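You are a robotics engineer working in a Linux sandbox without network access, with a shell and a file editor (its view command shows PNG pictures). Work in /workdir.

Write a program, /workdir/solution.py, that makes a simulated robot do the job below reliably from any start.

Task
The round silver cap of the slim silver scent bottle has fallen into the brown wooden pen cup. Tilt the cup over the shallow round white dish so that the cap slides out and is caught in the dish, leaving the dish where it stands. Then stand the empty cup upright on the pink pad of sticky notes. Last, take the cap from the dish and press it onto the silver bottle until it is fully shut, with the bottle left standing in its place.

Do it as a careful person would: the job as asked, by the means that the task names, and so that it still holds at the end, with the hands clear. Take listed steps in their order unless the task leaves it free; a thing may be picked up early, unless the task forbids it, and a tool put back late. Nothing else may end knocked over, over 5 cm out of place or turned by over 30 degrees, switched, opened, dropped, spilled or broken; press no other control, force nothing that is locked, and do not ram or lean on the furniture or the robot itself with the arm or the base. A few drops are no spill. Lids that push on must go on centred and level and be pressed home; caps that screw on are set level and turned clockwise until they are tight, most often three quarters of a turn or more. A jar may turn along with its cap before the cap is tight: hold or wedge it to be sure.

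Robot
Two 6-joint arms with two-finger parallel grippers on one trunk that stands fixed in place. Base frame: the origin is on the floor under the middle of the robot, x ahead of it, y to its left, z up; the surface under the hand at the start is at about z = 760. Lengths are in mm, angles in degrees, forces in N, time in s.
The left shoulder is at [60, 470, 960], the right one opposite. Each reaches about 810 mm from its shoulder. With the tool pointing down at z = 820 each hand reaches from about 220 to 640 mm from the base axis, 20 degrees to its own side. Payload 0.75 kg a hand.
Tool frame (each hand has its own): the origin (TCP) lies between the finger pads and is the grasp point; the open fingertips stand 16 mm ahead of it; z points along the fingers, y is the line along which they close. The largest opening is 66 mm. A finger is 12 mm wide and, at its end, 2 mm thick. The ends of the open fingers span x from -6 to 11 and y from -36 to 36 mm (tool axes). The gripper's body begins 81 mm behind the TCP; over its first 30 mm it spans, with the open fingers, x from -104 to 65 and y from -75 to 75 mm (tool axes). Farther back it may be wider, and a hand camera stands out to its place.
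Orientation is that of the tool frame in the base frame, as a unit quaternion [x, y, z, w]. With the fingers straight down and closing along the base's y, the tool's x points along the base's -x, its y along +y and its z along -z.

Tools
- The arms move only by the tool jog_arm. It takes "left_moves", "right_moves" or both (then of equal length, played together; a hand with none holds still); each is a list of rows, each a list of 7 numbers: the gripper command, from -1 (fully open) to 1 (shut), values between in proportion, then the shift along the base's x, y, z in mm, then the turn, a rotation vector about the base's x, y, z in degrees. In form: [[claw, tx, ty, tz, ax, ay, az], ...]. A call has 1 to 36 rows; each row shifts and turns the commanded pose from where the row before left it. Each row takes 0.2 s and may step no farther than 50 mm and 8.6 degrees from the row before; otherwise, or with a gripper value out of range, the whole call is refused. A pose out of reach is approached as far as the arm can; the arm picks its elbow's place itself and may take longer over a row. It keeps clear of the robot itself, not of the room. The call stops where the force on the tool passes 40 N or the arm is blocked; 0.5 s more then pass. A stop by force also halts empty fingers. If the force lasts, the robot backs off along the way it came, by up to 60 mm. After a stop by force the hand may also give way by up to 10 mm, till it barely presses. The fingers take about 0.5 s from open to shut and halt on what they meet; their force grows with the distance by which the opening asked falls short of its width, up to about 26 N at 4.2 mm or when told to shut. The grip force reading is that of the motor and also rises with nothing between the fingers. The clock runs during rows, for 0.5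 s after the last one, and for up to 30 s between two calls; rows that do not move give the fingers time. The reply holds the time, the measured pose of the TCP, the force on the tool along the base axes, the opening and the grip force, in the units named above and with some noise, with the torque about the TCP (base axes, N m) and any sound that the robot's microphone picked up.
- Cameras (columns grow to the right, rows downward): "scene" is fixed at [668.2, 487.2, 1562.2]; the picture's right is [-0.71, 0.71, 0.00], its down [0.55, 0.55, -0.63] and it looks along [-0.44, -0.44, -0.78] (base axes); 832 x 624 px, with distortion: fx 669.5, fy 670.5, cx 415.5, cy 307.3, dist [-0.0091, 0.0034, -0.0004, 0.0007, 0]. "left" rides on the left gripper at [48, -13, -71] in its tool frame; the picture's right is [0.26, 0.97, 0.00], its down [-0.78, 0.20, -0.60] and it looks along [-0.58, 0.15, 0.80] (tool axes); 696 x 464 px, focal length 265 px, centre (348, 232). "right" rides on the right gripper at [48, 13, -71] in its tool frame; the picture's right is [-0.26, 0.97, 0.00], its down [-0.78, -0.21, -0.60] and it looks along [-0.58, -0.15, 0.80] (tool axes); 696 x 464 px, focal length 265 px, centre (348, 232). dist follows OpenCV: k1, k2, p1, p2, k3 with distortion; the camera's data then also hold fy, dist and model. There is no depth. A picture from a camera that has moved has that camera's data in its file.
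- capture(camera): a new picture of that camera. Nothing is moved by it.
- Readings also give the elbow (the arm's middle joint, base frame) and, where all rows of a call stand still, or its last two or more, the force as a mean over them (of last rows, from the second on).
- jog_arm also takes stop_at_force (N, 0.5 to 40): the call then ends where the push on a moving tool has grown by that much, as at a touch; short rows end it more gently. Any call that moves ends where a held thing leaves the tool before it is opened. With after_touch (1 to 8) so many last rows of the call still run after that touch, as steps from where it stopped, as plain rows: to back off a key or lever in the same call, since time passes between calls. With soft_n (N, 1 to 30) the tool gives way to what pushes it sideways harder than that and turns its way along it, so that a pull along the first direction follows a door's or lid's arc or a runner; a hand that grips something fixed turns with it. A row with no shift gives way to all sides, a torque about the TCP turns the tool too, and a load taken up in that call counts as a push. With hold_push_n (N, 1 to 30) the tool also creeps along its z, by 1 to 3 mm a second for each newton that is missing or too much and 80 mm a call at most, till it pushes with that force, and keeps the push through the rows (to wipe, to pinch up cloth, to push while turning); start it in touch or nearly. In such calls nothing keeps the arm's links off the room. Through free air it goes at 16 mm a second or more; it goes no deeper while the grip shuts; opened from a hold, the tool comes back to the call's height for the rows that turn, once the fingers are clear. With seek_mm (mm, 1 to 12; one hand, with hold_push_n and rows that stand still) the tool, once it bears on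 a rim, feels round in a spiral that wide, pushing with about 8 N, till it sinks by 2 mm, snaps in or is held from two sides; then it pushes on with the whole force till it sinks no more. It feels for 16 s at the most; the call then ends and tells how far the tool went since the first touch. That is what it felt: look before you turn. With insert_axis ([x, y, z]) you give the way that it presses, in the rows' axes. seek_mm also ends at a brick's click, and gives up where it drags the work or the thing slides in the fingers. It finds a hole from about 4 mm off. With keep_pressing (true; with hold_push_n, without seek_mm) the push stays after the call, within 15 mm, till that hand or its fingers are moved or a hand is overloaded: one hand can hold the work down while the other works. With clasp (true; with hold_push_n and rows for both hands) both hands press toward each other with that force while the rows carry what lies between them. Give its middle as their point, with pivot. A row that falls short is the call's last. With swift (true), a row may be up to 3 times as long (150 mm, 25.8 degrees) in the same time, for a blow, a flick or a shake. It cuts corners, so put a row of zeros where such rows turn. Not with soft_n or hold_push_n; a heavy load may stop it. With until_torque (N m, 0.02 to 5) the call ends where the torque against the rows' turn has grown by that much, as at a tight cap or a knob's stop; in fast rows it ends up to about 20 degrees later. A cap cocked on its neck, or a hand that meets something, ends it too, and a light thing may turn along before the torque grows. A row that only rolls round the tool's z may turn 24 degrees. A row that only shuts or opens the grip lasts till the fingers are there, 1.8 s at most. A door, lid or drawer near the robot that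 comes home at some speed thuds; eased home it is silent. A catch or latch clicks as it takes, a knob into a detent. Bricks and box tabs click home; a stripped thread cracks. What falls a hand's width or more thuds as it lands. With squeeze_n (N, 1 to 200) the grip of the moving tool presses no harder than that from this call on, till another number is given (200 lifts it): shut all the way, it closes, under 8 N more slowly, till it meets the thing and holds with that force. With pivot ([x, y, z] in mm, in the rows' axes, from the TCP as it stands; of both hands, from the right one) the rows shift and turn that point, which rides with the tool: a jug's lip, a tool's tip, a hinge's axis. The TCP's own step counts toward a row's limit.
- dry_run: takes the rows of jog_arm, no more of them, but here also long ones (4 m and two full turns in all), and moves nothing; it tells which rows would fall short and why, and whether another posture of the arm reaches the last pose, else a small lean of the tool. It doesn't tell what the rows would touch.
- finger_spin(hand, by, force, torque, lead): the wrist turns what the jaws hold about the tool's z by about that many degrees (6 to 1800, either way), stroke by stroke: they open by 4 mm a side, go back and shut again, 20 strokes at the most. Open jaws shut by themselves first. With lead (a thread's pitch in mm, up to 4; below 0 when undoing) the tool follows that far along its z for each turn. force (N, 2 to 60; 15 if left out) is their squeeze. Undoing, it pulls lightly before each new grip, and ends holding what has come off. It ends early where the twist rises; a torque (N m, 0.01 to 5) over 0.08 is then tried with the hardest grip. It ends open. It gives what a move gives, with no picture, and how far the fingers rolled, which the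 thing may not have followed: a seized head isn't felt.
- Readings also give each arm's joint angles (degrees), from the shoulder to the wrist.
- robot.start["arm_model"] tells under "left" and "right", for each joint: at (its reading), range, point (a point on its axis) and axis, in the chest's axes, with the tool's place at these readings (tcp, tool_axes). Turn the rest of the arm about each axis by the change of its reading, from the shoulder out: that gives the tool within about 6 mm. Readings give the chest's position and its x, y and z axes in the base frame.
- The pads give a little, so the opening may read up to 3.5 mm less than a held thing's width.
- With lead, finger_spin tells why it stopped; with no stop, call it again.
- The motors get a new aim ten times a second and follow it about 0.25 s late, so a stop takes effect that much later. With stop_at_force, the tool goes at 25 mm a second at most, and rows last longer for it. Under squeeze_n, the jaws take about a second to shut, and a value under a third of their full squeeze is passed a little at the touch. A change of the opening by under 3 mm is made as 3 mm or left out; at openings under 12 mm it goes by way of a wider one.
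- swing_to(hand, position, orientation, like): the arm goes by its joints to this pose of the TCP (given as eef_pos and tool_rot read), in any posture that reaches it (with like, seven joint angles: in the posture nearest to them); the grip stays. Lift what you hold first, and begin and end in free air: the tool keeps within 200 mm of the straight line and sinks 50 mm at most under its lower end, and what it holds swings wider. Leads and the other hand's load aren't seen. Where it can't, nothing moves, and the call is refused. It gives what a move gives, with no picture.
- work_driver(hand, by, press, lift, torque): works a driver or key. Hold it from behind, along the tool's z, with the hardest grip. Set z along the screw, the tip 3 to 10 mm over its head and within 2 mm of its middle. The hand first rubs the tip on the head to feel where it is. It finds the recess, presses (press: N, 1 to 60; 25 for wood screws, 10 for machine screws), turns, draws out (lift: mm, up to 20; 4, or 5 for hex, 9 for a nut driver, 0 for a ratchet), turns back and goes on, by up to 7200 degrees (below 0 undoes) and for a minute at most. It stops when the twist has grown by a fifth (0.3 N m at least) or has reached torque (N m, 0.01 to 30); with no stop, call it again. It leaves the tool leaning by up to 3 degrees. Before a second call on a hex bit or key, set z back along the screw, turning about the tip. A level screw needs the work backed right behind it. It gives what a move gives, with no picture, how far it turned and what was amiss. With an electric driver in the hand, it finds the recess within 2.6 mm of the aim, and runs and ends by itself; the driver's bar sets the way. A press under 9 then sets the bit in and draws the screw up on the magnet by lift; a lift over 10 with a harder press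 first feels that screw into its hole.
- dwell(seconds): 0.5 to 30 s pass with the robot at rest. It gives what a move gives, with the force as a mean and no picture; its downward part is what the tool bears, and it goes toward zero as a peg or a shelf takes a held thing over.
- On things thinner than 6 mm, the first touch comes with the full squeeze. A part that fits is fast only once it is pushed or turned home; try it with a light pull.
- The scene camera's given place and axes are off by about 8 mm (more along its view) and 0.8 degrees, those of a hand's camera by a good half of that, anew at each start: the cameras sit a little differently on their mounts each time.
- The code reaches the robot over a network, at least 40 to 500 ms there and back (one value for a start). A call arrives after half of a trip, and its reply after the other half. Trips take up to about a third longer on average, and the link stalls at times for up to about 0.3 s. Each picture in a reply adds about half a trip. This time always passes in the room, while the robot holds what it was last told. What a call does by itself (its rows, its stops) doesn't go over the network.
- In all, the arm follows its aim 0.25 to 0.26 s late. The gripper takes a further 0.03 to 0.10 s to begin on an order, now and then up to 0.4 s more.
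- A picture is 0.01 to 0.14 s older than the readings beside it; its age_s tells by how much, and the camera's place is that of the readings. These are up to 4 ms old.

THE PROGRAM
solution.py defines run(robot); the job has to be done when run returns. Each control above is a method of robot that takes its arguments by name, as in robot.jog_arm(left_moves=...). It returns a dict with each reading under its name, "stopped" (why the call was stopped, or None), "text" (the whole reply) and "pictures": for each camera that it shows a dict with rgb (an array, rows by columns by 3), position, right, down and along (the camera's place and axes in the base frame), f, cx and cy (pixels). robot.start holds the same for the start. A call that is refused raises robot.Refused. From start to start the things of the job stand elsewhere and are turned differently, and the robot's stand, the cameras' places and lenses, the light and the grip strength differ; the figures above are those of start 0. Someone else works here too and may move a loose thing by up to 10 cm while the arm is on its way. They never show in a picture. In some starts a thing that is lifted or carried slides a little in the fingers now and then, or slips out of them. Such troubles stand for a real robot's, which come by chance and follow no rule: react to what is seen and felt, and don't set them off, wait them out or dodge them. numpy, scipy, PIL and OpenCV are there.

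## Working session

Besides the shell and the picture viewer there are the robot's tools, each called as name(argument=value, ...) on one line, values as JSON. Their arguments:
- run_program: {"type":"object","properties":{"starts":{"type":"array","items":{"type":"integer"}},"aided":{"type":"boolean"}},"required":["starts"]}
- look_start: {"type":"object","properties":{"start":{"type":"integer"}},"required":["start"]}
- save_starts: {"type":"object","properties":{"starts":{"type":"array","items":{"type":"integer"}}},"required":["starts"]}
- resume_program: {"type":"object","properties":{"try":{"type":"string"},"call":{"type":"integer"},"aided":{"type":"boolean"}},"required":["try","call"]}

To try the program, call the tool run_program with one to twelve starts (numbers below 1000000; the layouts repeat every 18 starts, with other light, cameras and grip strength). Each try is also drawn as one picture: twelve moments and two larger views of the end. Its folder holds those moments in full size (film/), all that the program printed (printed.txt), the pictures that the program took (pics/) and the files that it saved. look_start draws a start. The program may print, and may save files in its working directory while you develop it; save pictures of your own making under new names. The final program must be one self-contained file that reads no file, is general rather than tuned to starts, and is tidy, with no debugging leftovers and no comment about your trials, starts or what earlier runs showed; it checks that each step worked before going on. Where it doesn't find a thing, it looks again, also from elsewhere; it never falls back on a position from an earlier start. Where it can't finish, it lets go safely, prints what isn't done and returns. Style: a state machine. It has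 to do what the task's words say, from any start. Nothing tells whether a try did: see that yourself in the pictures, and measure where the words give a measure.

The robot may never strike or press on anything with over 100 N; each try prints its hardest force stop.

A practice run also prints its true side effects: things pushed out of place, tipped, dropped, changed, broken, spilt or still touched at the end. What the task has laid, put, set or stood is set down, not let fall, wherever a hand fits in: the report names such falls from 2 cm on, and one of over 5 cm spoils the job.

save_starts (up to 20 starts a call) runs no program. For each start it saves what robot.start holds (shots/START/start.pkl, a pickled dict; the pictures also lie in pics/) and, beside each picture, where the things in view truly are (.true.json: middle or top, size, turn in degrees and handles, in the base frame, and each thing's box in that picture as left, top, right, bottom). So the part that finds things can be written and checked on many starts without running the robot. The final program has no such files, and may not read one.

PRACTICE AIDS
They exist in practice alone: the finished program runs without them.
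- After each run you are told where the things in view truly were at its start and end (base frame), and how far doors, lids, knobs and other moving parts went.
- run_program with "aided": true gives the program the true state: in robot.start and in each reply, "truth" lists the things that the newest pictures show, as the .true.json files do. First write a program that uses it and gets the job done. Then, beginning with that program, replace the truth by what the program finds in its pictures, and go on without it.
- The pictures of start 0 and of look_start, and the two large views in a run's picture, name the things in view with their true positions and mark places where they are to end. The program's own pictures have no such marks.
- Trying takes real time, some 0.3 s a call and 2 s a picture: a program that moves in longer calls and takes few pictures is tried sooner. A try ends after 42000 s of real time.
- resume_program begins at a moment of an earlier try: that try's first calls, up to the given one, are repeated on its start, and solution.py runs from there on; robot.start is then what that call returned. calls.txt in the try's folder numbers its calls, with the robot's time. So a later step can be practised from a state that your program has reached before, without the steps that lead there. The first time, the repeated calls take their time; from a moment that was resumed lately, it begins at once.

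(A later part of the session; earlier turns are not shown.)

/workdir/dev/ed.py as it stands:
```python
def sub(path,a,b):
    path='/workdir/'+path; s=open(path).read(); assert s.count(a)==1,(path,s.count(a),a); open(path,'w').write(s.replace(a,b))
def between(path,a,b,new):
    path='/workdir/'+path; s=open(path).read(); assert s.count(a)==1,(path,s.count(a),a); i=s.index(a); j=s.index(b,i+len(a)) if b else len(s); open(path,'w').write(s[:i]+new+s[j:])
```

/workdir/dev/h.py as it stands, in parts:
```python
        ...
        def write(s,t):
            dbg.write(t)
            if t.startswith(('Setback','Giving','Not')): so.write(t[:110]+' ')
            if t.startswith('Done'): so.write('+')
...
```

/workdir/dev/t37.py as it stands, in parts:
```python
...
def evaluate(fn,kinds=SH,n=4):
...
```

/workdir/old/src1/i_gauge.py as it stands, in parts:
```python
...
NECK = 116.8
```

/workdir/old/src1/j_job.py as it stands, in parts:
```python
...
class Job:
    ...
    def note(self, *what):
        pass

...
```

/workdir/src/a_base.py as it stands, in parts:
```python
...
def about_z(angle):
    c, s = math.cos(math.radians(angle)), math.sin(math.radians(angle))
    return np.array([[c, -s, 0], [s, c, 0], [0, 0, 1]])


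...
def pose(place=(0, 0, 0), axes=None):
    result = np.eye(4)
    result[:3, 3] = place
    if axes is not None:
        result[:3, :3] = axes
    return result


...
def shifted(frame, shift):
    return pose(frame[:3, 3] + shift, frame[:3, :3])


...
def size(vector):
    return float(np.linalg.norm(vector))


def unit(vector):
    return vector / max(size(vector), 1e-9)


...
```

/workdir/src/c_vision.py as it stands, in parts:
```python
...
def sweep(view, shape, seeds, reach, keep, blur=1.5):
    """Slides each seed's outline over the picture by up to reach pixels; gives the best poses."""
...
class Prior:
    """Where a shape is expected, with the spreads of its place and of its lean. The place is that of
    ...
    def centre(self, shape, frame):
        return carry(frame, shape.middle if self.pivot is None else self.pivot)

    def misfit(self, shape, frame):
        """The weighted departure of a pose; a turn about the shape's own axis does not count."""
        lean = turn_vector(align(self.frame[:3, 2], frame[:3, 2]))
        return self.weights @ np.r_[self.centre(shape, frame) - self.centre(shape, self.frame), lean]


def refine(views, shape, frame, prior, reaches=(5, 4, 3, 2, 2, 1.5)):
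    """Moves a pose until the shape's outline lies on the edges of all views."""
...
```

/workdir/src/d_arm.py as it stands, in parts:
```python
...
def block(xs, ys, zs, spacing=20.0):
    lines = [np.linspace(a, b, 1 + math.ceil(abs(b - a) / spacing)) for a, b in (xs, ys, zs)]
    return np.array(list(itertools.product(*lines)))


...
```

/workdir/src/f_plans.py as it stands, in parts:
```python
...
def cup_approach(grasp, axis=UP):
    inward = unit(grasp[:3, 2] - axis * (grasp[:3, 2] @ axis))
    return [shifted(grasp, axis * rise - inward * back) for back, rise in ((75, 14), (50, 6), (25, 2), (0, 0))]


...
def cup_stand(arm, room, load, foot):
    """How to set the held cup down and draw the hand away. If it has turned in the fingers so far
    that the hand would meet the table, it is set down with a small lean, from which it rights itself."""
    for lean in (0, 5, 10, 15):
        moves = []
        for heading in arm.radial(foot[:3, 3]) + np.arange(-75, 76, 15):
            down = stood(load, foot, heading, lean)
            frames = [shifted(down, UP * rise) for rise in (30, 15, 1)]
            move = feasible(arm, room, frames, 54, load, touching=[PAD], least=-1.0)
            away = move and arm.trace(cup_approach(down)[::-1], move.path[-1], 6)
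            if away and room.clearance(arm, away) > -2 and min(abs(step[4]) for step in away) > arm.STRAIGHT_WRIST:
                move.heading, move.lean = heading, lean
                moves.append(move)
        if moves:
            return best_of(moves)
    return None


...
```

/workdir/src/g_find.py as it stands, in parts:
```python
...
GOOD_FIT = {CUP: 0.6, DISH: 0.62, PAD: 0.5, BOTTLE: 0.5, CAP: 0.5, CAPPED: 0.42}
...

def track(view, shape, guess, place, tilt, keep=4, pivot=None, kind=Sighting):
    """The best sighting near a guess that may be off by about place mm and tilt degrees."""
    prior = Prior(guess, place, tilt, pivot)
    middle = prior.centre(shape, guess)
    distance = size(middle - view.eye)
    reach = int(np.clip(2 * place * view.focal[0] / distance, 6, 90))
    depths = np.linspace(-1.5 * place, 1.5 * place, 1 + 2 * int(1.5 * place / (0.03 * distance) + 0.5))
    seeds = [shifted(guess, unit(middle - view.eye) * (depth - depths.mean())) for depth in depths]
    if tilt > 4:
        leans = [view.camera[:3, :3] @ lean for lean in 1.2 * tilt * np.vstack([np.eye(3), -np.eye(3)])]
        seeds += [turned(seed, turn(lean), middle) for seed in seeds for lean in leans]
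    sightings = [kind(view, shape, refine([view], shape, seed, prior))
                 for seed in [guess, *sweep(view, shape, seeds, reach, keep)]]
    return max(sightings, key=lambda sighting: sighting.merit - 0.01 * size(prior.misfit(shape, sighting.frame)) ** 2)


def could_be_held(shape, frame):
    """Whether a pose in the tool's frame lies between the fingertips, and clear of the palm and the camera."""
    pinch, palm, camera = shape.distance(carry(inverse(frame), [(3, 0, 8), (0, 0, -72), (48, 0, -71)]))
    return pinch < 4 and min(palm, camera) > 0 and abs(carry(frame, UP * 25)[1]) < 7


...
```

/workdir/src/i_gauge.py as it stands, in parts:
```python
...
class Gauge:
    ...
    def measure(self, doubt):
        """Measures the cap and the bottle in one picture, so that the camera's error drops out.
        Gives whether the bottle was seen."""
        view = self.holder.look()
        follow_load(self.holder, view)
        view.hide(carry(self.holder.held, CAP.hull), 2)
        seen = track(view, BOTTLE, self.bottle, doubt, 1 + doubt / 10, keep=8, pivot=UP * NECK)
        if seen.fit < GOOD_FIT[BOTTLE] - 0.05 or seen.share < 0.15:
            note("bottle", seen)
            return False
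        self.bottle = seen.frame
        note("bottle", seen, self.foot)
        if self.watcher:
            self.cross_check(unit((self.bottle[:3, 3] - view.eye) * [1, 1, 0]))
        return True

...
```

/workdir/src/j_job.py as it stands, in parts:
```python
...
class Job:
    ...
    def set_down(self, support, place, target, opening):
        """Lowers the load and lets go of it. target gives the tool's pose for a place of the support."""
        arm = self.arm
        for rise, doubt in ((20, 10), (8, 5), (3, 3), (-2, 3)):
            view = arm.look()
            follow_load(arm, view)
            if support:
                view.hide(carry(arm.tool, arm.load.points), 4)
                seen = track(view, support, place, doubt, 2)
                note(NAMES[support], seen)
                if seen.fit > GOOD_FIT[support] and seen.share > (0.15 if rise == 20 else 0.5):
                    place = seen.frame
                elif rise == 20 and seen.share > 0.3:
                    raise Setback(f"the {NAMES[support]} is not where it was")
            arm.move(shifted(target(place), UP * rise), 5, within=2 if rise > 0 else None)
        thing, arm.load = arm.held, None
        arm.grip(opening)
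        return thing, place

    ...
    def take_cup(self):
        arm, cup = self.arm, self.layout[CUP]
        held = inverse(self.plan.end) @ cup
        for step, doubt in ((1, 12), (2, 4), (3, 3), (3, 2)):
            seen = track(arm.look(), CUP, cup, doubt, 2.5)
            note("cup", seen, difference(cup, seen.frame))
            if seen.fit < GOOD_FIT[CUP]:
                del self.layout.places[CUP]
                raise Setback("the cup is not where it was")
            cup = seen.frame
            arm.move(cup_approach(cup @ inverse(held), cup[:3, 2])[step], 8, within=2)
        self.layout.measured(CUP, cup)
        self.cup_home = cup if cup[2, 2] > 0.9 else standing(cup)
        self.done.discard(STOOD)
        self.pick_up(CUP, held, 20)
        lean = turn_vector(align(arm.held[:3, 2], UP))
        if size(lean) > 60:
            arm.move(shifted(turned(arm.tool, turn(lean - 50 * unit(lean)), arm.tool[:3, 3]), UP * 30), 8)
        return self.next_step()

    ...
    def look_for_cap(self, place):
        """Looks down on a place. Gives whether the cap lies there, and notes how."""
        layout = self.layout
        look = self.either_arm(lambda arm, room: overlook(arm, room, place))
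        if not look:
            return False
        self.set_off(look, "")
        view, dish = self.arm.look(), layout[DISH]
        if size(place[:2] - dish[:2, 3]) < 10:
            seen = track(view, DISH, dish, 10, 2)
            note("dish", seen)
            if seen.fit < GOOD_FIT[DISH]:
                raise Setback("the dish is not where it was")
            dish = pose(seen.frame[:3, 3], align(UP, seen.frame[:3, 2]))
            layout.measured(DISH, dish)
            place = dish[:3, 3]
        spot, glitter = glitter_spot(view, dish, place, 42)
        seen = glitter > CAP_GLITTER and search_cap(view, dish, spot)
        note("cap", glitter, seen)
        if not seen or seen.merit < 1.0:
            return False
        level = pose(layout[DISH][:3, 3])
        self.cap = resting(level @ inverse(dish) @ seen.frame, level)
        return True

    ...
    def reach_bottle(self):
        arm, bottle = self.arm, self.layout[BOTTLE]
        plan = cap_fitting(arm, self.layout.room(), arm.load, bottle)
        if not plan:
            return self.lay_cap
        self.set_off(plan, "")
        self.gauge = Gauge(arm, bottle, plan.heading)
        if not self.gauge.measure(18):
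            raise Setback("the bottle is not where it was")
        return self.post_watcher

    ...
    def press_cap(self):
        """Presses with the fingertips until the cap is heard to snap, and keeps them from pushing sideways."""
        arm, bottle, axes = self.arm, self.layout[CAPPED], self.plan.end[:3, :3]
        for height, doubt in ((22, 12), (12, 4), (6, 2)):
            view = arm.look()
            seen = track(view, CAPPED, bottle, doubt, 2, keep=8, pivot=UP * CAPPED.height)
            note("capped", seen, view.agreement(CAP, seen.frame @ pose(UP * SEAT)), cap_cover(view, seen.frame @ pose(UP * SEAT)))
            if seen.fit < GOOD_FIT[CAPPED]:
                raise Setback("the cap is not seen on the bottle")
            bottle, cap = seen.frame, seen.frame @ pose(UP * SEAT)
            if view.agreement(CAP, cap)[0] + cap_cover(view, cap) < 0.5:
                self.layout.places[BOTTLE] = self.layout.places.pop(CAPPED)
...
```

```bash
cd /workdir/dev; python3 - <<'E'
from ed import *
between('src/g_find.py','def track(','def could_be_held','''def track(view, shape, guess, place, tilt, pivot=None, kind=Sighting):
    """The best sighting near a guess that may be off by about place mm and tilt degrees."""
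    if place > 8:
        shifts = [shift for shift in block((-36, 36), (-36, 36), (0, 0), 12) if size(shift) <= 2 * place]
        best = max((track(view, shape, shifted(guess, shift), 6, tilt, pivot, kind) for shift in shifts),
                   key=lambda each: each.merit - 0.002 * size((each.frame - guess)[:3, 3] * [1, 1, 2]))
        return max(best, track(view, shape, best.frame, 4, 2, pivot, kind), key=lambda each: each.merit)
    prior = Prior(guess, place, tilt, pivot)
    middle = prior.centre(shape, guess)
    distance = size(middle - view.eye)
    reach = int(np.clip(2 * place * view.focal[0] / distance, 6, 90))
    depths = np.linspace(-1.5 * place, 1.5 * place, 1 + 2 * int(1.5 * place / (0.03 * distance) + 0.5))
    seeds = [shifted(guess, unit(middle - view.eye) * (depth - depths.mean())) for depth in depths]
    if shape is CUP:
        seeds += [seed @ pose(axes=about_z(angle)) for seed in seeds for angle in (-15, 15)]
    sightings = [kind(view, shape, refine([view], shape, seed, prior))
                 for seed in [guess, *sweep(view, shape, seeds, reach, 4)]]
    return max(sightings, key=lambda each: each.merit - 0.01 * size(prior.misfit(shape, each.frame)) ** 2)


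''')
import re
for f in ('g_find','h_table','i_gauge','j_job'):
    p=f'/workdir/src/{f}.py'; s=open(p).read(); s=re.sub(r', keep=\d','',s); open(p,'w').write(s)
J='src/j_job.py'
sub(J,'((1, 12), (2, 4), (3, 3), (3, 2))','((1, 19), (2, 4), (3, 3), (3, 2))')
sub(J,'((20, 10), (8, 5), (3, 3), (-2, 3))','((20, 17), (8, 5), (3, 3), (-2, 3))')
sub(J,'''            seen = track(view, DISH, dish, 10, 2)
            note("dish", seen)
            if seen.fit < GOOD_FIT[DISH]:''','''            seen = track(view, DISH, dish, 15, 2)
            note("dish", seen)
            if seen.fit < GOOD_FIT[DISH] - 0.12:''')
sub(J,'if seen.fit > GOOD_FIT[support] and','if seen.fit > GOOD_FIT[support] - 0.12 * (support is DISH) and')
sub(J,'((22, 12), (12, 4), (6, 2))','((22, 17), (12, 4), (6, 2))')
sub(J,'self.gauge.measure(18)','self.gauge.measure(19)')
sub('src/i_gauge.py','self.bottle, 16, 2.5)','self.bottle, 19, 2.5)')
sub('src/i_gauge.py','doubt, 1 + doubt / 10,','doubt, 1 + doubt / 12,')
sub('src/f_plans.py','''            frames = [shifted(down, UP * rise) for rise in (30, 15, 1)]
''','''            frames = [shifted(down, about_z(heading) @ (-back, 0, rise)) for back, rise in ((55, 32), (0, 20), (0, 1))]
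''')
E
grep -n "track(" ../src/*.py | cut -c1-170; cat > t38.py <<'E'
from t37 import *
PV=dict(bottle=UP*NECK,post=UP*NECK,capped=UP*CAPPED.height)
evaluate(lambda v,k,sh,g:track(v,sh,g,17,2.5,PV.get(k)),kinds=('cup','bottle'),n=2)
E
python3 t38.py;  python3 t29.py | cut -c1-150 | awk '{print $1,$2,$(NF-2),$(NF-1)}' | tr '\n' ';'
```

```text
../src/g_find.py:68:def track(view, shape, guess, place, tilt, pivot=None, kind=Sighting):
../src/g_find.py:72:        best = max((track(view, shape, shifted(guess, shift), 6, tilt, pivot, kind) for shift in shifts),
../src/g_find.py:74:        return max(best, track(view, shape, best.frame, 4, 2, pivot, kind), key=lambda each: each.merit)
../src/g_find.py:105:    seen = track(view, shape, guess, 2, 3)
../src/h_table.py:62:            seen = track(view, shape, before, 5, 0.7)
../src/i_gauge.py:20:        seen = track(watcher.look(), BOTTLE, self.bottle, 19, 2.5)
../src/i_gauge.py:31:        seen = track(view, BOTTLE, self.bottle, doubt, 1 + doubt / 12, pivot=UP * NECK)
../src/i_gauge.py:50:        cap = track(view, CAP, self.across() @ self.holder.held, 2.5, 2, pivot=np.zeros(3))
../src/i_gauge.py:52:        bottle = track(view, BOTTLE, self.watched, 2, 1, pivot=UP * NECK)
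../src/j_job.py:95:                seen = track(view, support, place, doubt, 2)
../src/j_job.py:168:            seen = track(arm.look(), CUP, cup, doubt, 2.5)
../src/j_job.py:216:        dish = track(view, DISH, layout[DISH], 5, 0.7).frame
../src/j_job.py:235:        seen = track(arm.look(), CUP, pose(cup[:3, 3], align(cup[:3, 2], pad[:3, 2]) @ cup[:3, :3]), 5, 3)
../src/j_job.py:265:            seen = track(view, DISH, dish, 15, 2)
../src/j_job.py:311:            seen = track(view, CAP, cap, doubt, 3, kind=GlitteringSighting)
../src/j_job.py:426:            seen = track(view, CAPPED, bottle, doubt, 2, pivot=UP * CAPPED.height)
cup     .. .. .. .. .. .. .. .. .. .. .. 1.2s [1.17 1.24 1.32 1.23 1.21 1.22 1.19 1.24 1.22 1.27 1.19]
bottle  .. .. .. .. .. .. .. .. .. .. 1.5s [0.79 0.67 0.87 0.46 0.58 0.52 0.54 0.54 0.65 0.55]
0 l 26:75bo 78;1 l 26:72bo 86;2 l 25:70bo 86;3 l 26:70bo 86;4 l 25:71bo 70;5 l 26:71bo 78;6 l 24:70bo 86;7 l 25:73bo 62;8 l 25:74bo 70;9 l 26:71bo 78;10 l 26:72bo 54;11 r 21:70bo 86;12 l 25:71bo 78;13 l 26:73bo 62;14 l 26:71bo 86;15 l 26:71bo 86;16 l 25:70bo 86;17 l 26:70bo 86;
```

```bash
cd /workdir/dev; python3 - <<'E'
from ed import *
sub('src/f_plans.py','((75, 14), (50, 6), (25, 2), (0, 0))','((92, 20), (55, 7), (25, 2), (0, 0))')
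E
python3 t29.py | cut -c1-150 | awk '{print $1,$2,$3,$(NF-2),$(NF-1)}' | tr '\n' ';'
```

```text
0 l 41:46cu 26:75bo 78;1 l 33:31cl 26:72bo 86;2 l 31:38cu 25:70bo 86;3 l 36:30de 26:70bo 86;4 l 30:46cu 25:71bo 70;5 l 41:54cu 26:71bo 78;6 l 42:46cu 24:70bo 86;7 l 34:33ta 25:73bo 62;8 l 28:40cu 25:74bo 70;9 l 43:51cu 26:71bo 78;10 l 33:33pa 26:72bo 54;11 r 54:28de 21:70bo 86;12 l 37:35de 25:71bo 78;13 l 44:39de 26:73bo 62;14 l 43:51cu 26:71bo 86;15 l 37:39de 26:71bo 86;16 l 43:43cu 25:70bo 86;17 l 40:46cu 26:70bo 86;
```

run_program(starts=[19,22,23,25,27,31,32,33,34], aided=true)

```text
start 19: the program ran to its end; ended at 242 s after 146 calls; force stops 0; side effects: none; picture: runs/038_start19/film.png
truly, at the start (base frame, mm): wooden pen cup middle [376.0, 305.0, 812.0], turned 68.0 degrees; trinket dish middle [344.0, 154.0, 772.0], turned 90.0 degrees; sticky notes middle [368.0, 562.0, 765.0], turned 72.0 degrees; silver scent bottle middle [363.0, -66.0, 819.0], turned -52.0 degrees; spray bottle trigger middle [664.0, -474.0, 985.0], turned to -0.0 degrees (shut 0.0, open 20.0); sponge middle [540.0, -510.0, 776.0]; lid middle [670.0, -360.0, 970.0], turned -90.0 degrees; spray bottle middle [670.0, -510.0, 895.0], turned -80.0 degrees; water bottle middle [670.0, -360.0, 866.0], turned -90.0 degrees; teaspoon middle [490.0, -220.0, 767.0], turned -78.0 degrees; silver bottle cap middle [376.0, 305.0, 787.0], turned 68.0 degrees; lid middle [705.0, -250.0, 913.0], turned 35.0 degrees; mug middle [595.0, -180.0, 807.0], turned -80.0 degrees; desk fan vanes middle [825.0, -431.0, 1025.0], turned to 0.0 degrees (shut 0.0, open 180.0); coffee jar middle [705.0, -250.0, 841.0], turned 35.0 degrees
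truly, at the end (base frame, mm): wooden pen cup middle [364.0, 559.0, 822.0], turned -167.0 degrees; trinket dish middle [344.0, 154.0, 772.0], turned 90.0 degrees; sticky notes middle [368.0, 562.0, 765.0], turned 72.0 degrees; silver scent bottle middle [363.0, -65.0, 819.0], turned -51.0 degrees; spray bottle trigger middle [664.0, -474.0, 985.0], turned to -0.0 degrees (shut 0.0, open 20.0); sponge middle [540.0, -510.0, 776.0]; mobile phone middle [525.0, 575.0, 765.0], turned 76.0 degrees; lid middle [670.0, -360.0, 970.0], turned -90.0 degrees; power bank middle [515.0, 675.0, 771.0], turned 108.0 degrees; teaspoon middle [490.0, -220.0, 767.0], turned -78.0 degrees; spray bottle middle [670.0, -510.0, 895.0], turned -80.0 degrees
truly, parts that move: spray bottle trigger turns from 0 (shut) to 20 (open) degrees: -0 at the start, -0 to -0 on the way, -0 at the end; desk fan vanes turns from 0 (shut) to 180 (open) degrees: 0 at the start, 0 to 0 on the way, 0 at the end; dial turns from 0 (shut) to 355 (open) degrees: 0 at the start, 0 to 0 on the way, 0 at the end; kettle lid turns from 0 (shut) to 82 (open) degrees: -0 at the start, -0 to -0 on the way, -0 at the end; kettle switch turns from 0 (shut) to 14 (open) degrees: 0 at the start, 0 to 0 on the way, 0 at the end; iron heat dial turns from 0 (shut) to 270 (open) degrees: 0 at the start, 0 to 0 on the way, 0 at the end
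+++

start 22: the program ran to its end; ended at 260 s after 158 calls; force stops 0; side effects: none; picture: runs/038_start22/film.png
truly, at the start (base frame, mm): wooden pen cup middle [456.0, 66.0, 812.0], turned 24.0 degrees; trinket dish middle [384.0, -84.0, 772.0], turned 162.0 degrees; sticky notes middle [361.0, 178.0, 765.0], turned 98.0 degrees; silver scent bottle middle [524.0, -176.0, 819.0], turned 146.0 degrees; silver bottle cap middle [456.0, 66.0, 787.0], turned 24.0 degrees; mobile phone middle [575.0, 325.0, 765.0], turned 76.0 degrees
truly, at the end (base frame, mm): wooden pen cup middle [361.0, 178.0, 822.0], turned -30.0 degrees; trinket dish middle [384.0, -84.0, 772.0], turned 162.0 degrees; sticky notes middle [361.0, 178.0, 765.0], turned 98.0 degrees; silver scent bottle middle [523.0, -176.0, 819.0], turned 144.0 degrees; teaspoon middle [540.0, -470.0, 767.0], turned -78.0 degrees; silver bottle cap middle [523.0, -176.0, 886.0], turned -108.0 degrees
truly, parts that move: dial turns from 0 (shut) to 355 (open) degrees: 0 at the start, 0 to 0 on the way, 0 at the end; kettle lid turns from 0 (shut) to 82 (open) degrees: -0 at the start, -0 to -0 on the way, -0 at the end; kettle switch turns from 0 (shut) to 14 (open) degrees: 0 at the start, 0 to 0 on the way, 0 at the end
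+++

start 23: the program ran to its end; ended at 135 s after 61 calls; force stops 0; side effects: chrome scent/cap tipped; wood cup tipped; wood cup was dropped, not set down; picture: runs/038_start23/film.png
truly, at the start (base frame, mm): wooden pen cup middle [479.0, 24.0, 812.0], turned -53.0 degrees; trinket dish middle [406.0, -117.0, 772.0], turned -71.0 degrees; sticky notes middle [458.0, 144.0, 765.0], turned -135.0 degrees; silver scent bottle middle [514.0, -184.0, 819.0], turned -45.0 degrees
truly, at the end (base frame, mm): wooden pen cup middle [404.0, 50.0, 791.0], turned 171.0 degrees; trinket dish middle [406.0, -117.0, 772.0], turned -71.0 degrees; sticky notes middle [458.0, 144.0, 765.0], turned -135.0 degrees; silver scent bottle middle [514.0, -184.0, 819.0], turned -45.0 degrees; index card middle [595.0, 505.0, 761.0], turned -82.0 degrees
Setback in put_cup_back: the cup cannot be put back. Setback in put_cup_back: the cup cannot be put back. Setback in put_cup_back: the cup cannot be put back. Setback in put_cup_back: the cup cannot be put back. Setback in put_cup_back: the cup cannot be put back. Setback in put_cup_back: the cup cannot be put back. Setback in put_cup_back: the cup cannot be put back. Setback in put_cup_back: the cup cannot be put back. Setback in put_cup_back: the cup cannot be put back. Setback in put_cup_back: the cup cannot be put back. Setback in put_cup_back: the cup cannot be put back. Setback in put_cup_back: the cup cannot be put back. Giving up: reach_pad has been tried too often. +Not done: Not done:

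start 25: the program ran to its end; ended at 325 s after 207 calls; force stops 0; side effects: none; picture: runs/038_start25/film.png
truly, at the start (base frame, mm): wooden pen cup middle [330.0, 295.0, 812.0], turned 45.0 degrees; trinket dish middle [375.0, 143.0, 772.0], turned -117.0 degrees; sticky notes middle [361.0, 501.0, 765.0], turned 121.0 degrees; silver scent bottle middle [456.0, -53.0, 819.0], turned 171.0 degrees; spray bottle trigger middle [664.0, -474.0, 985.0], turned to -0.0 degrees (shut 0.0, open 20.0); sponge middle [540.0, -510.0, 776.0]; lid middle [670.0, -360.0, 970.0], turned -90.0 degrees; spray bottle middle [670.0, -510.0, 895.0], turned -80.0 degrees; water bottle middle [670.0, -360.0, 866.0], turned -90.0 degrees; teaspoon middle [490.0, -220.0, 767.0], turned -78.0 degrees; mobile phone middle [525.0, 575.0, 765.0], turned 76.0 degrees; lid middle [705.0, -250.0, 913.0], turned 35.0 degrees; power bank middle [515.0, 675.0, 771.0], turned 108.0 degrees; grey lead plug middle [641.0, 538.0, 763.0], turned 113.0 degrees; desk fan vanes middle [825.0, -431.0, 1025.0], turned to 0.0 degrees (shut 0.0, open 180.0); mug middle [595.0, -180.0, 807.0], turned -80.0 degrees
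truly, at the end (base frame, mm): wooden pen cup middle [363.0, 501.0, 822.0], turned 63.0 degrees; trinket dish middle [375.0, 143.0, 772.0], turned -117.0 degrees; sticky notes middle [361.0, 501.0, 765.0], turned 121.0 degrees; silver scent bottle middle [457.0, -54.0, 819.0], turned 171.0 degrees; spray bottle trigger middle [664.0, -474.0, 985.0], turned to -0.0 degrees (shut 0.0, open 20.0); sponge middle [540.0, -510.0, 776.0]; mobile phone middle [525.0, 575.0, 765.0], turned 76.0 degrees; lid middle [670.0, -360.0, 970.0], turned -90.0 degrees; power bank middle [515.0, 675.0, 771.0], turned 108.0 degrees
truly, parts that move: spray bottle trigger turns from 0 (shut) to 20 (open) degrees: -0 at the start, -0 to -0 on the way, -0 at the end; desk fan vanes turns from 0 (shut) to 180 (open) degrees: 0 at the start, 0 to 0 on the way, 0 at the end; kitchen scale tare button slides from 0 (shut) to 2 (open) mm: -0 at the start, -0 to -0 on the way, -0 at the end; dial turns from 0 (shut) to 355 (open) degrees: 0 at the start, 0 to 0 on the way, 0 at the end; iron heat dial turns from 0 (shut) to 270 (open) degrees: 0 at the start, 0 to 0 on the way, 0 at the end; kettle lid turns from 0 (shut) to 82 (open) degrees: -0 at the start, -0 to -0 on the way, -0 at the end; kettle switch turns from 0 (shut) to 14 (open) degrees: 0 at the start, 0 to 0 on the way, 0 at the end
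+++

start 27: the program ran to its end; ended at 299 s after 173 calls; force stops 0; side effects: none; picture: runs/038_start27/film.png
truly, at the start (base frame, mm): wooden pen cup middle [355.0, 146.0, 812.0], turned -105.0 degrees; trinket dish middle [361.0, -25.0, 772.0], turned -16.0 degrees; sticky notes middle [424.0, 334.0, 765.0], turned -124.0 degrees; silver scent bottle middle [476.0, -137.0, 819.0], turned -52.0 degrees; silver bottle cap middle [355.0, 146.0, 787.0], turned -105.0 degrees; mobile phone middle [575.0, 425.0, 765.0], turned 76.0 degrees; power bank middle [565.0, 525.0, 771.0], turned 108.0 degrees; grey lead plug middle [691.0, 388.0, 763.0], turned 113.0 degrees
truly, at the end (base frame, mm): wooden pen cup middle [426.0, 340.0, 822.0], turned 18.0 degrees; trinket dish middle [361.0, -26.0, 772.0], turned -16.0 degrees; sticky notes middle [424.0, 334.0, 765.0], turned -124.0 degrees; silver scent bottle middle [476.0, -138.0, 819.0], turned -52.0 degrees; teaspoon middle [540.0, -370.0, 767.0], turned -78.0 degrees; silver bottle cap middle [476.0, -138.0, 886.0], turned -130.0 degrees; mobile phone middle [575.0, 425.0, 765.0], turned 76.0 degrees
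truly, parts that move: dial turns from 0 (shut) to 355 (open) degrees: 0 at the start, 0 to 0 on the way, 0 at the end; kettle switch turns from 0 (shut) to 14 (open) degrees: 0 at the start, 0 to 0 on the way, 0 at the end; kettle lid turns from 0 (shut) to 82 (open) degrees: -0 at the start, -0 to -0 on the way, -0 at the end
+++

start 31: the program ran to its end; ended at 297 s after 179 calls; force stops 0; side effects: none; picture: runs/038_start31/film.png
truly, at the start (base frame, mm): wooden pen cup middle [418.0, 260.0, 812.0], turned 153.0 degrees; trinket dish middle [347.0, 86.0, 772.0], turned 91.0 degrees; sticky notes middle [411.0, 409.0, 765.0], turned 82.0 degrees; silver scent bottle middle [457.0, -38.0, 819.0], turned -30.0 degrees; silver bottle cap middle [418.0, 260.0, 787.0], turned 153.0 degrees; mug middle [595.0, -230.0, 807.0], turned -80.0 degrees
truly, at the end (base frame, mm): wooden pen cup middle [412.0, 408.0, 822.0], turned 51.0 degrees; trinket dish middle [347.0, 86.0, 772.0], turned 92.0 degrees; sticky notes middle [411.0, 409.0, 765.0], turned 82.0 degrees; silver scent bottle middle [458.0, -37.0, 819.0], turned -30.0 degrees; mobile phone middle [525.0, 525.0, 765.0], turned 76.0 degrees; sponge middle [540.0, -560.0, 776.0]; power bank middle [515.0, 625.0, 771.0], turned 108.0 degrees; teaspoon middle [490.0, -270.0, 767.0], turned -78.0 degrees
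truly, parts that move: spray bottle trigger turns from 0 (shut) to 20 (open) degrees: -0 at the start, -0 to -0 on the way, -0 at the end; dial turns from 0 (shut) to 355 (open) degrees: 0 at the start, 0 to 0 on the way, 0 at the end; kettle lid turns from 0 (shut) to 82 (open) degrees: -0 at the start, -0 to -0 on the way, -0 at the end; kettle switch turns from 0 (shut) to 14 (open) degrees: 0 at the start, 0 to 0 on the way, 0 at the end; iron heat dial turns from 0 (shut) to 270 (open) degrees: 0 at the start, 0 to 0 on the way, 0 at the end
+++

start 32: the program ran to its end; ended at 510 s after 257 calls; force stops 0; side effects: none; picture: runs/038_start32/film.png
truly, at the start (base frame, mm): wooden pen cup middle [487.0, 248.0, 812.0], turned 91.0 degrees; trinket dish middle [471.0, 95.0, 772.0], turned 118.0 degrees; sticky notes middle [380.0, 324.0, 765.0], turned 115.0 degrees; silver scent bottle middle [424.0, -116.0, 819.0], turned -115.0 degrees; silver bottle cap middle [487.0, 248.0, 787.0], turned 91.0 degrees; mobile phone middle [575.0, 525.0, 765.0], turned 76.0 degrees; mug middle [645.0, -230.0, 807.0], turned -80.0 degrees; teaspoon middle [540.0, -270.0, 767.0], turned -78.0 degrees; power bank middle [565.0, 625.0, 771.0], turned 108.0 degrees; grey lead plug middle [691.0, 488.0, 763.0], turned 113.0 degrees; mug middle [715.0, -130.0, 807.0], turned -125.0 degrees; creased handkerchief middle [718.0, 197.0, 777.0], its own corners [[576.0, 335.0, 778.0], [578.0, 76.0, 780.0], [843.0, 70.0, 777.0], [841.0, 329.0, 781.0]], 100% lying open
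truly, at the end (base frame, mm): wooden pen cup middle [382.0, 324.0, 822.0], turned 94.0 degrees; trinket dish middle [471.0, 95.0, 772.0], turned 118.0 degrees; sticky notes middle [380.0, 324.0, 765.0], turned 115.0 degrees; silver scent bottle middle [424.0, -116.0, 819.0], turned -115.0 degrees; silver bottle cap middle [424.0, -127.0, 890.0], turned -46.0 degrees; spray bottle trigger middle [714.0, -524.0, 985.0], turned to -0.0 degrees (shut 0.0, open 20.0); sponge middle [590.0, -560.0, 776.0]; teaspoon middle [540.0, -270.0, 767.0], turned -78.0 degrees; lid middle [720.0, -410.0, 970.0], turned -90.0 degrees
truly, parts that move: dial turns from 0 (shut) to 355 (open) degrees: 0 at the start, 0 to 0 on the way, 0 at the end; kettle switch turns from 0 (shut) to 14 (open) degrees: 0 at the start, 0 to 0 on the way, 0 at the end; spray bottle trigger turns from 0 (shut) to 20 (open) degrees: -0 at the start, -0 to -0 on the way, -0 at the end; kettle lid turns from 0 (shut) to 82 (open) degrees: -0 at the start, -0 to -0 on the way, -0 at the end; iron heat dial turns from 0 (shut) to 270 (open) degrees: 0 at the start, 0 to 0 on the way, 0 at the end
Setback in press_cap: the cap is not seen on the bottle. Setback in press_cap: the cap is not seen on the bottle. Setback in press_cap: the cap is not seen on the bottle. Setback in press_cap: the cap is not seen on the bottle. Setback in press_cap: the cap is not seen on the bottle. Setback in press_cap: the cap is not seen on the bottle. Setback in press_cap: the cap is not seen on the bottle. Setback in press_cap: the cap is not seen on the bottle. Setback in press_cap: the cap is not seen on the bottle. Setback in press_cap: the cap is not seen on the bottle. Setback in press_cap: the cap is not seen on the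 bottle. Setback in press_cap: the cap is not seen on the bottle. Giving up: reach_top has been tried too often. ++Not done:

start 33: the program ran to its end; ended at 359 s after 231 calls; force stops 0; side effects: none; picture: runs/038_start33/film.png
truly, at the start (base frame, mm): wooden pen cup middle [443.0, 166.0, 812.0], turned 102.0 degrees; trinket dish middle [468.0, 6.0, 772.0], turned -1.0 degrees; sticky notes middle [396.0, 339.0, 765.0], turned -74.0 degrees; silver scent bottle middle [404.0, -95.0, 819.0], turned 124.0 degrees
truly, at the end (base frame, mm): wooden pen cup middle [397.0, 338.0, 822.0], turned 159.0 degrees; trinket dish middle [468.0, 6.0, 772.0], turned -1.0 degrees; sticky notes middle [396.0, 339.0, 765.0], turned -74.0 degrees; silver scent bottle middle [404.0, -94.0, 819.0], turned 124.0 degrees; teaspoon middle [540.0, -370.0, 767.0], turned -78.0 degrees; power bank middle [565.0, 525.0, 771.0], turned 108.0 degrees; mobile phone middle [575.0, 425.0, 765.0], turned 76.0 degrees; silver bottle cap middle [404.0, -94.0, 886.0], turned -82.0 degrees
truly, parts that move: dial turns from 0 (shut) to 355 (open) degrees: 0 at the start, 0 to 0 on the way, 0 at the end; spray bottle trigger turns from 0 (shut) to 20 (open) degrees: -0 at the start, -0 to -0 on the way, -0 at the end; kettle switch turns from 0 (shut) to 14 (open) degrees: 0 at the start, 0 to 0 on the way, 0 at the end; kettle lid turns from 0 (shut) to 82 (open) degrees: -0 at the start, -0 to -0 on the way, -0 at the end
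+++

start 34: the program ran to its end; ended at 379 s after 137 calls; force stops 1, the hardest at 48 N; side effects: chrome scent/cap tipped; picture: runs/038_start34/film.png
truly, at the start (base frame, mm): wooden pen cup middle [341.0, 176.0, 812.0], turned -26.0 degrees; trinket dish middle [355.0, 47.0, 772.0], turned -10.0 degrees; sticky notes middle [302.0, 380.0, 765.0], turned 169.0 degrees; silver scent bottle middle [420.0, -135.0, 819.0], turned 121.0 degrees; silver bottle cap middle [341.0, 176.0, 787.0], turned -26.0 degrees; mug middle [595.0, -280.0, 807.0], turned -80.0 degrees; teaspoon middle [490.0, -320.0, 767.0], turned -78.0 degrees; mug middle [665.0, -180.0, 807.0], turned -125.0 degrees; mobile phone middle [525.0, 475.0, 765.0], turned 76.0 degrees
truly, at the end (base frame, mm): wooden pen cup middle [303.0, 380.0, 822.0], turned -38.0 degrees; trinket dish middle [355.0, 46.0, 772.0], turned -10.0 degrees; sticky notes middle [302.0, 380.0, 765.0], turned 169.0 degrees; silver scent bottle middle [420.0, -135.0, 819.0], turned 121.0 degrees; lid middle [670.0, -460.0, 970.0], turned -90.0 degrees; mobile phone middle [525.0, 475.0, 765.0], turned 76.0 degrees; power bank middle [515.0, 575.0, 771.0], turned 108.0 degrees; spray bottle trigger middle [664.0, -574.0, 985.0], turned to -0.0 degrees (shut 0.0, open 20.0); teaspoon middle [490.0, -320.0, 767.0], turned -78.0 degrees; sponge middle [540.0, -610.0, 776.0]
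truly, parts that move: dial turns from 0 (shut) to 355 (open) degrees: 0 at the start, 0 to 0 on the way, 0 at the end; spray bottle trigger turns from 0 (shut) to 20 (open) degrees: -0 at the start, -0 to -0 on the way, -0 at the end; kettle switch turns from 0 (shut) to 14 (open) degrees: 0 at the start, 0 to 0 on the way, 0 at the end; kettle lid turns from 0 (shut) to 82 (open) degrees: -0 at the start, -0 to -0 on the way, -0 at the end; desk fan vanes turns from 0 (shut) to 180 (open) degrees: 0 at the start, 0 to 0 on the way, 0 at the end
Setback in stand_cup: the left arm was stopped (stopped in row 3 (left hand): the force on the tool passed its Setback in find_cap: the left arm has no free way. Setback in bring_cap_over: the right arm cannot make a straight move. Setback in lay_cap: the cap cannot be laid in the dish. Setback in lay_cap: the cap cannot be laid in the dish. Setback in lay_cap: the cap cannot be laid in the dish. Setback in lay_cap: the cap cannot be laid in the dish. Setback in lay_cap: the cap cannot be laid in the dish. Setback in lay_cap: the cap cannot be laid in the dish. Setback in lay_cap: the cap cannot be laid in the dish. Setback in lay_cap: the cap cannot be laid in the dish. Setback in lay_cap: the cap cannot be laid in the dish. Setback in lay_cap: the cap cannot be laid in the dish. Setback in lay_cap: the cap cannot be laid in the dish. Giving up: survey has been tried too often. ++Not done:
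```

```bash
cd /workdir/dev; python3 sm.py 38_19 38_22 38_25 38_27 38_31 38_33; sed -n '11,34p' ../runs/038_start23/dbg.txt | cut -c1-170; echo; grep -A32 -m1 "^-- hook_cap" ../runs/038_start32/dbg.txt | cut -c1-170
```

```text
038_start19: find-bottle0.62 [l e148. s7 p33] TAKE_CUP@10 (cup1.10 load1.27) [l e126. s4 p-8] (load1.26) POUR@29 <thud@40> (load1.34) g0.95 [l e135. s11 p33] STAND_CUP@49 SLID4/4@50 (load1.17 pad1.08 stood1.32) FIND_CAP@62 [l e114. s39 p85] (dish0.97 cap0.76) [l e95. s2 p79] TAKE_CAP@68 (cap0.47 load0.62) [l e96. s37 p15] (load0.57 bottle0.77) POST_WATCHER@83 [r e134. s19 p40] (post0.65) (load0.56 bottle0.69 cross0.44) HOOK_CAP@91 (load0.57 bottle0.77 cross0.66) hk-5.6 [ -2. -5. 111.] t20 b1 <snap@124> [r e80. s49 p86] PRESS_CAP@133 (capped0.86)

038_start22: [l e106. s5 p33] TAKE_CUP@10 (cup1.04 load1.19) [l e78. s4 p-7] (load1.20) POUR@30 <thud@39> (load1.24) g0.96 [l e126. s11 p32] STAND_CUP@50 (load1.03 pad1.21 stood1.27) FIND_CAP@62 [r e95. s39 p85] (dish0.84 cap0.65) [r e105. s1 p63] TAKE_CAP@71 (cap0.56 load0.74) [r e113. s60 p26] (load0.78 bottle0.65) POST_WATCHER@87 [l e65. s19 p40] (post0.68) (load0.85 bottle0.78 cross0.38) HOOK_CAP@93 (load0.78 bottle0.66 cross0.42) hk-5.3 [ 3. 5. 111.] t20 b1 [r e83. s46 p70] PRESS_CAP@133 <snap@147> (capped0.80)

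038_start25: [l e147. s7 p33] TAKE_CUP@10 (cup1.08 load1.31) [l e120. s4 p-8] (load1.28) POUR@27 <thud@37> (load1.31) g0.96 [l e138. s11 p33] STAND_CUP@47 (load1.16 pad0.99 stood1.17) FIND_CAP@60 [l e106. s39 p85] (dish0.98 cap0.61) [l e97. s0 p80] TAKE_CAP@66 (cap0.62 load0.72) [l e89. s28 p10] (load0.71 bottle0.83) POST_WATCHER@82 [r e123. s23 p40] (post0.51) (load0.67 bottle0.17) [l e88. s54 p10] (load0.68 bottle0.62) POST_WATCHER@96 [r e101. s16 p40] (post0.46) (load0.65 bottle0.88) HOOK_CAP@101 (load0.62 bottle0.80) hk-2.5 [ 5. -4. 116.] t15 b0 (load0.67 bottle0.82) [l e88. s54 p11] (load0.68 bottle0.63) POST_WATCHER@128 [r e101. s16 p40] (post0.32) (load0.68 bottle0.86) HOOK_CAP@133 (load0.68 bottle0.79) hk-3.1 [ 5. -4. 116.] t15 b0 [r e76. s46 p70] PRESS_CAP@171 <snap@194> (capped0.80)

038_start27: [l e115. s8 p33] TAKE_CUP@10 (cup1.01 load1.27) [l e98. s4 p-8] (load1.23) POUR@26 <thud@36> (load1.19) g0.97 [l e133. s11 p33] STAND_CUP@46 (load1.11 pad0.94 stood1.23) FIND_CAP@58 [l e69. s39 p85] (dish0.79 cap0.51) [r e95. s7 p71] TAKE_CAP@66 SLID7/27@80 (cap0.32 load0.69) [r e123. s53 p20] (load0.76 bottle0.73) POST_WATCHER@85 [l e76. s19 p40] (post0.52) (load0.69 bottle0.69 cross0.41) HOOK_CAP@91 (load0.65 bottle0.83 cross0.44) hk-6.1 [ 2. 4. 111.] t20 b1 [r e83. s47 p78] PRESS_CAP@130 <snap@158> (capped0.81)

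038_start31: [l e114. s8 p33] TAKE_CUP@10 (cup1.06 load1.21) [l e121. s4 p-8] (load1.25) POUR@28 <thud@38> (load1.28) g0.92 [l e129. s11 p32] STAND_CUP@48 SLID14/9@49 (load0.93 pad0.97 stood1.20) FIND_CAP@60 [l e99. s39 p85] (dish0.76 cap0.51) [l e81. s0 p80] TAKE_CAP@66 (cap0.65 load0.65) [l e90. s22 p1] SLID7/2@85 (load0.72 bottle0.45) POST_WATCHER@85 [r e119. s20 p40] (post0.57) (load0.56 bottle0.97 cross0.48) HOOK_CAP@94 (load0.55 bottle0.97 cross0.47) hk-6.1 [ 1. -3. 112.] t14 b0 [r e80. s46 p62] PRESS_CAP@132 <snap@163> (capped0.73)

038_start33: [l e126. s8 p33] TAKE_CUP@10 (cup1.09 load1.31) [l e88. s4 p-8] (load1.27) POUR@31 <thud@41> (load1.28) g0.91 [l e129. s11 p33] STAND_CUP@51 (load1.18 pad0.94 stood1.26) FIND_CAP@62 [l e78. s35 p72] (dish0.76 cap0.59) [l e62. s0 p70] TAKE_CAP@68 (cap0.81 load0.66) LAY_CAP@82 [l e74. s7 p58] (load0.87 dish0.72) FIND_CAP@99 [l e77. s35 p72] (dish0.82 cap0.75) [l e63. s2 p65] TAKE_CAP@103 (cap0.65 load0.67) [l e81. s60 p25] (load0.68 bottle0.85) POST_WATCHER@121 [r e115. s14 p40] (post0.69) (load0.68 bottle0.88 cross0.59) HOOK_CAP@130 (load0.66 bottle0.83 cross0.56) hk4.9 [ 7. -4. 123.] t19 b0 (load0.64 bottle0.99 cross0.58) [l e81. s59 p25] (load0.69 bottle0.84) POST_WATCHER@153 [r e115. s14 p40] (post0.67) (load0.67 bottle0.79 cross0.56) HOOK_CAP@161 (load0.66 bottle0.84 cross0.56) hk-6.2 [ 4. -2. 111.] t19 b0 [r e76. s49 p86] PRESS_CAP@196 <snap@215> (capped0.83)

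5 plan right [ 62.  57.  67. 105. -45. -74.] spare 8 pitch 33  | 
10 moved [] | cup [479.0, 24.0, 812.0] t0 dish [406.0, -117.0, 772.0] t0 pad [458.0, 144.0, 765.0] t0 bottle [514.0, -184.0, 819.0] t0
-- take_cup 10 23.7
11 cup <1.26/1.00 [481.4  -5.9 751.6] h-58 t4> [ -0.9 -27.   -8.4] [ 3.3  2.3 -6.4] | cup [479.0, 24.0, 812.0] t0
14 cup <1.19/1.00 [483.1  -2.4 754.4] h-65 t4> [1.6 3.5 2.8] [ 0.1 -0.6  1.2] | cup [479.0, 24.0, 812.0] t0
16 cup <1.06/0.91 [483.6   1.1 755.5] h-64 t4> [0.6 3.5 1.1] [ 0.2  0.3 -1.7] | cup [479.0, 24.0, 812.0] t0
18 cup <1.05/0.78 [482.1   4.3 756.1] h-60 t4> [-1.6  3.2  0.6] [ 0.   0.4 -0.6] | cup [479.0, 24.0, 812.0] t0
22 load <1.18/0.72 [481.3   4.1 768.4] h-48 t4> [ 0.5 -0.8 -0.2] [ 0.5  0.  -0.6] 55.20 | cup [479.0, 24.0, 825.0] t0
-- reach_dish 22 39.3
22 plan right [ 31.  36. 121. 138.  81.   5.] spare 4 pitch -8  | 
26 load <1.19/0.71 [316.1 -53.7 867.5] h-42 t51> [-0.   0.3 -0.2] [ 0.1  0.1 -0. ] 55.20 | cup [328.0, -66.0, 898.0] t47
27 moved [] | cup [328.0, -66.0, 898.0] t47 dish [406.0, -117.0, 772.0] t0 pad [458.0, 144.0, 765.0] t0 bottle [514.0, -184.0, 819.0] t0
-- pour 27 49.5
30 tilt 90 | cup [343.0, -57.0, 849.0] t87 dish [406.0, -117.0, 772.0] t0
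35 tilt 130 | cup [395.0, -68.0, 866.0] t129 dish [406.0, -117.0, 772.0] t0
   [call 37 jog_arm None ['heard: thud'] ]
39 tilt 153 | cup [387.0, -91.0, 904.0] t152 cap [407.0, -130.0, 780.0] t90 dish [406.0, -117.0, 772.0] t0
41 load <1.19/0.59 [319.2 -58.7 892.6] h-37 t51> [-6.1  0.9 -3.2] [-0.1  1.1  0.9] 54.00 | cup [334.0, -69.0, 922.0] t46
-- check_dish 41 97.8
43 moved [] | cup [302.0, -472.0, 1095.0] t45 dish [406.0, -117.0, 772.0] t0 pad [458.0, 144.0, 765.0] t0 bottle [514.0, -184.0, 819.0] t0 cap [407.0, -130.0, 780.0] t90
43 glitter 0.97 | cap [407.0, -130.0, 780.0] t90 dish [406.0, -117.0, 772.0] t0
-- reach_pad 43 104.3
-- put_cup_back 43 104.3
Setback in put_cup_back: the cup cannot be put back.

-- hook_cap 125 233.7
134 load <0.80/0.75 [ 445.  -117.4  893.5] h-70 t17> [0.1 0.1 0.1] [ 0.   0.1 -0.1] 23.80 | cap [428.0, -130.0, 910.0] t17
134 bottle <0.67/0.44 [ 433.7 -111.9  764.5] h3 t4> [ 3.7 -5.9 12.4] | [  4. -14. 131.] t17 b0
138 load <0.78/0.74 [ 444.  -114.3  888.2] h-70 t17> [-0.  -0.  -0.2] [0.  0.1 0.1] 23.80 | cap [427.0, -127.0, 905.0] t17
138 bottle <0.64/0.47 [ 434.8 -111.9  764.1] h-3 t4> [ 2.  -2.1  7.5] | [  3. -11. 126.] t17 b0
150 load <0.63/0.74 [ 441.6 -111.5  877.7] h-68 t16> [-0.1  0.1  0.1] [-0.  -0.4 -0.2] 23.80 | cap [424.0, -124.0, 895.0] t16
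    0.3,0.8,8.3(0) -1.3,0.4,7.5(0) -1.4,0.5,6.1(0) -1.1,0.5,5.4(1) -1.1,0.4,4.3(1) -0.9,0.5,2.6(1) -0.8,0.6,1.5(1) -0.5,0.8,-0.6(0) -0.3,0.8,-1.7(1) -0.4,0.6,-2.6(1) -0.5
150 hooked [-0.5  0.8 -3. ] [0. 0. 0.] | [  0.  -8. 116.] t16 b0
-- level_cap 150 253.9
151 level [-2.2  0.2 -3.4] | [ -1.  -8. 117.] t12 b1
152 level [-0.5  0.3 -3.9] | [  0.  -6. 117.] t8 b0
153 level [ 1.   0.7 -4. ] | [  1.  -5. 118.] t4 b1
154 level [ 0.1  0.5 -3.9] | [  0.  -4. 118.] t1 b0
-- reach_top 159 271.2
159 plan right [45. 28. 84.  0. 57. -0.] spare 47 pitch 78  | 
-- press_cap 164 286.5
165 capped <0.41/1.00 [ 433.5 -124.1  767.2] h169 t3> 0.54 1.00 0.53 | [  0. -11. 111.] t34 b0
Setback in press_cap: the cap is not seen on the bottle.
-- recover 165 286.5
-- survey 168 297.8
169 moved [] | cup [382.0, 324.0, 822.0] t0 dish [471.0, 95.0, 772.0] t0 pad [380.0, 324.0, 765.0] t0 bottle [424.0, -116.0, 819.0] t0 cap [424.0, -127.0, 890.0] t34
-- reach_top 169 297.8
169 plan right [45. 28. 84.  0. 57. -0.] spare 47 pitch 78  | 
-- press_cap 171 305.0
172 capped <0.40/1.00 [ 434.  -124.1  766.8] h172 t3> 0.56 1.00 0.56 | [  0. -11. 111.] t34 b0
Setback in press_cap: the cap is not seen on the bottle.
-- recover 172 305.0
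-- survey 175 316.3
176 moved [] | cup [382.0, 324.0, 822.0] t0 dish [471.0, 95.0, 772.0] t0 pad [380.0, 324.0, 765.0] t0 bottle [424.0, -116.0, 819.0] t0 cap [424.0, -127.0, 890.0] t34
-- reach_top 176 316.3
176 plan right [45. 28. 84.  0. 57. -0.] spare 47 pitch 78  | 
-- press_cap 178 323.7
179 capped <0.40/1.00 [ 428.3 -125.8  765.6] h111 t2> 0.51 1.00 0.56 | [  0. -11. 111.] t34 b0
```

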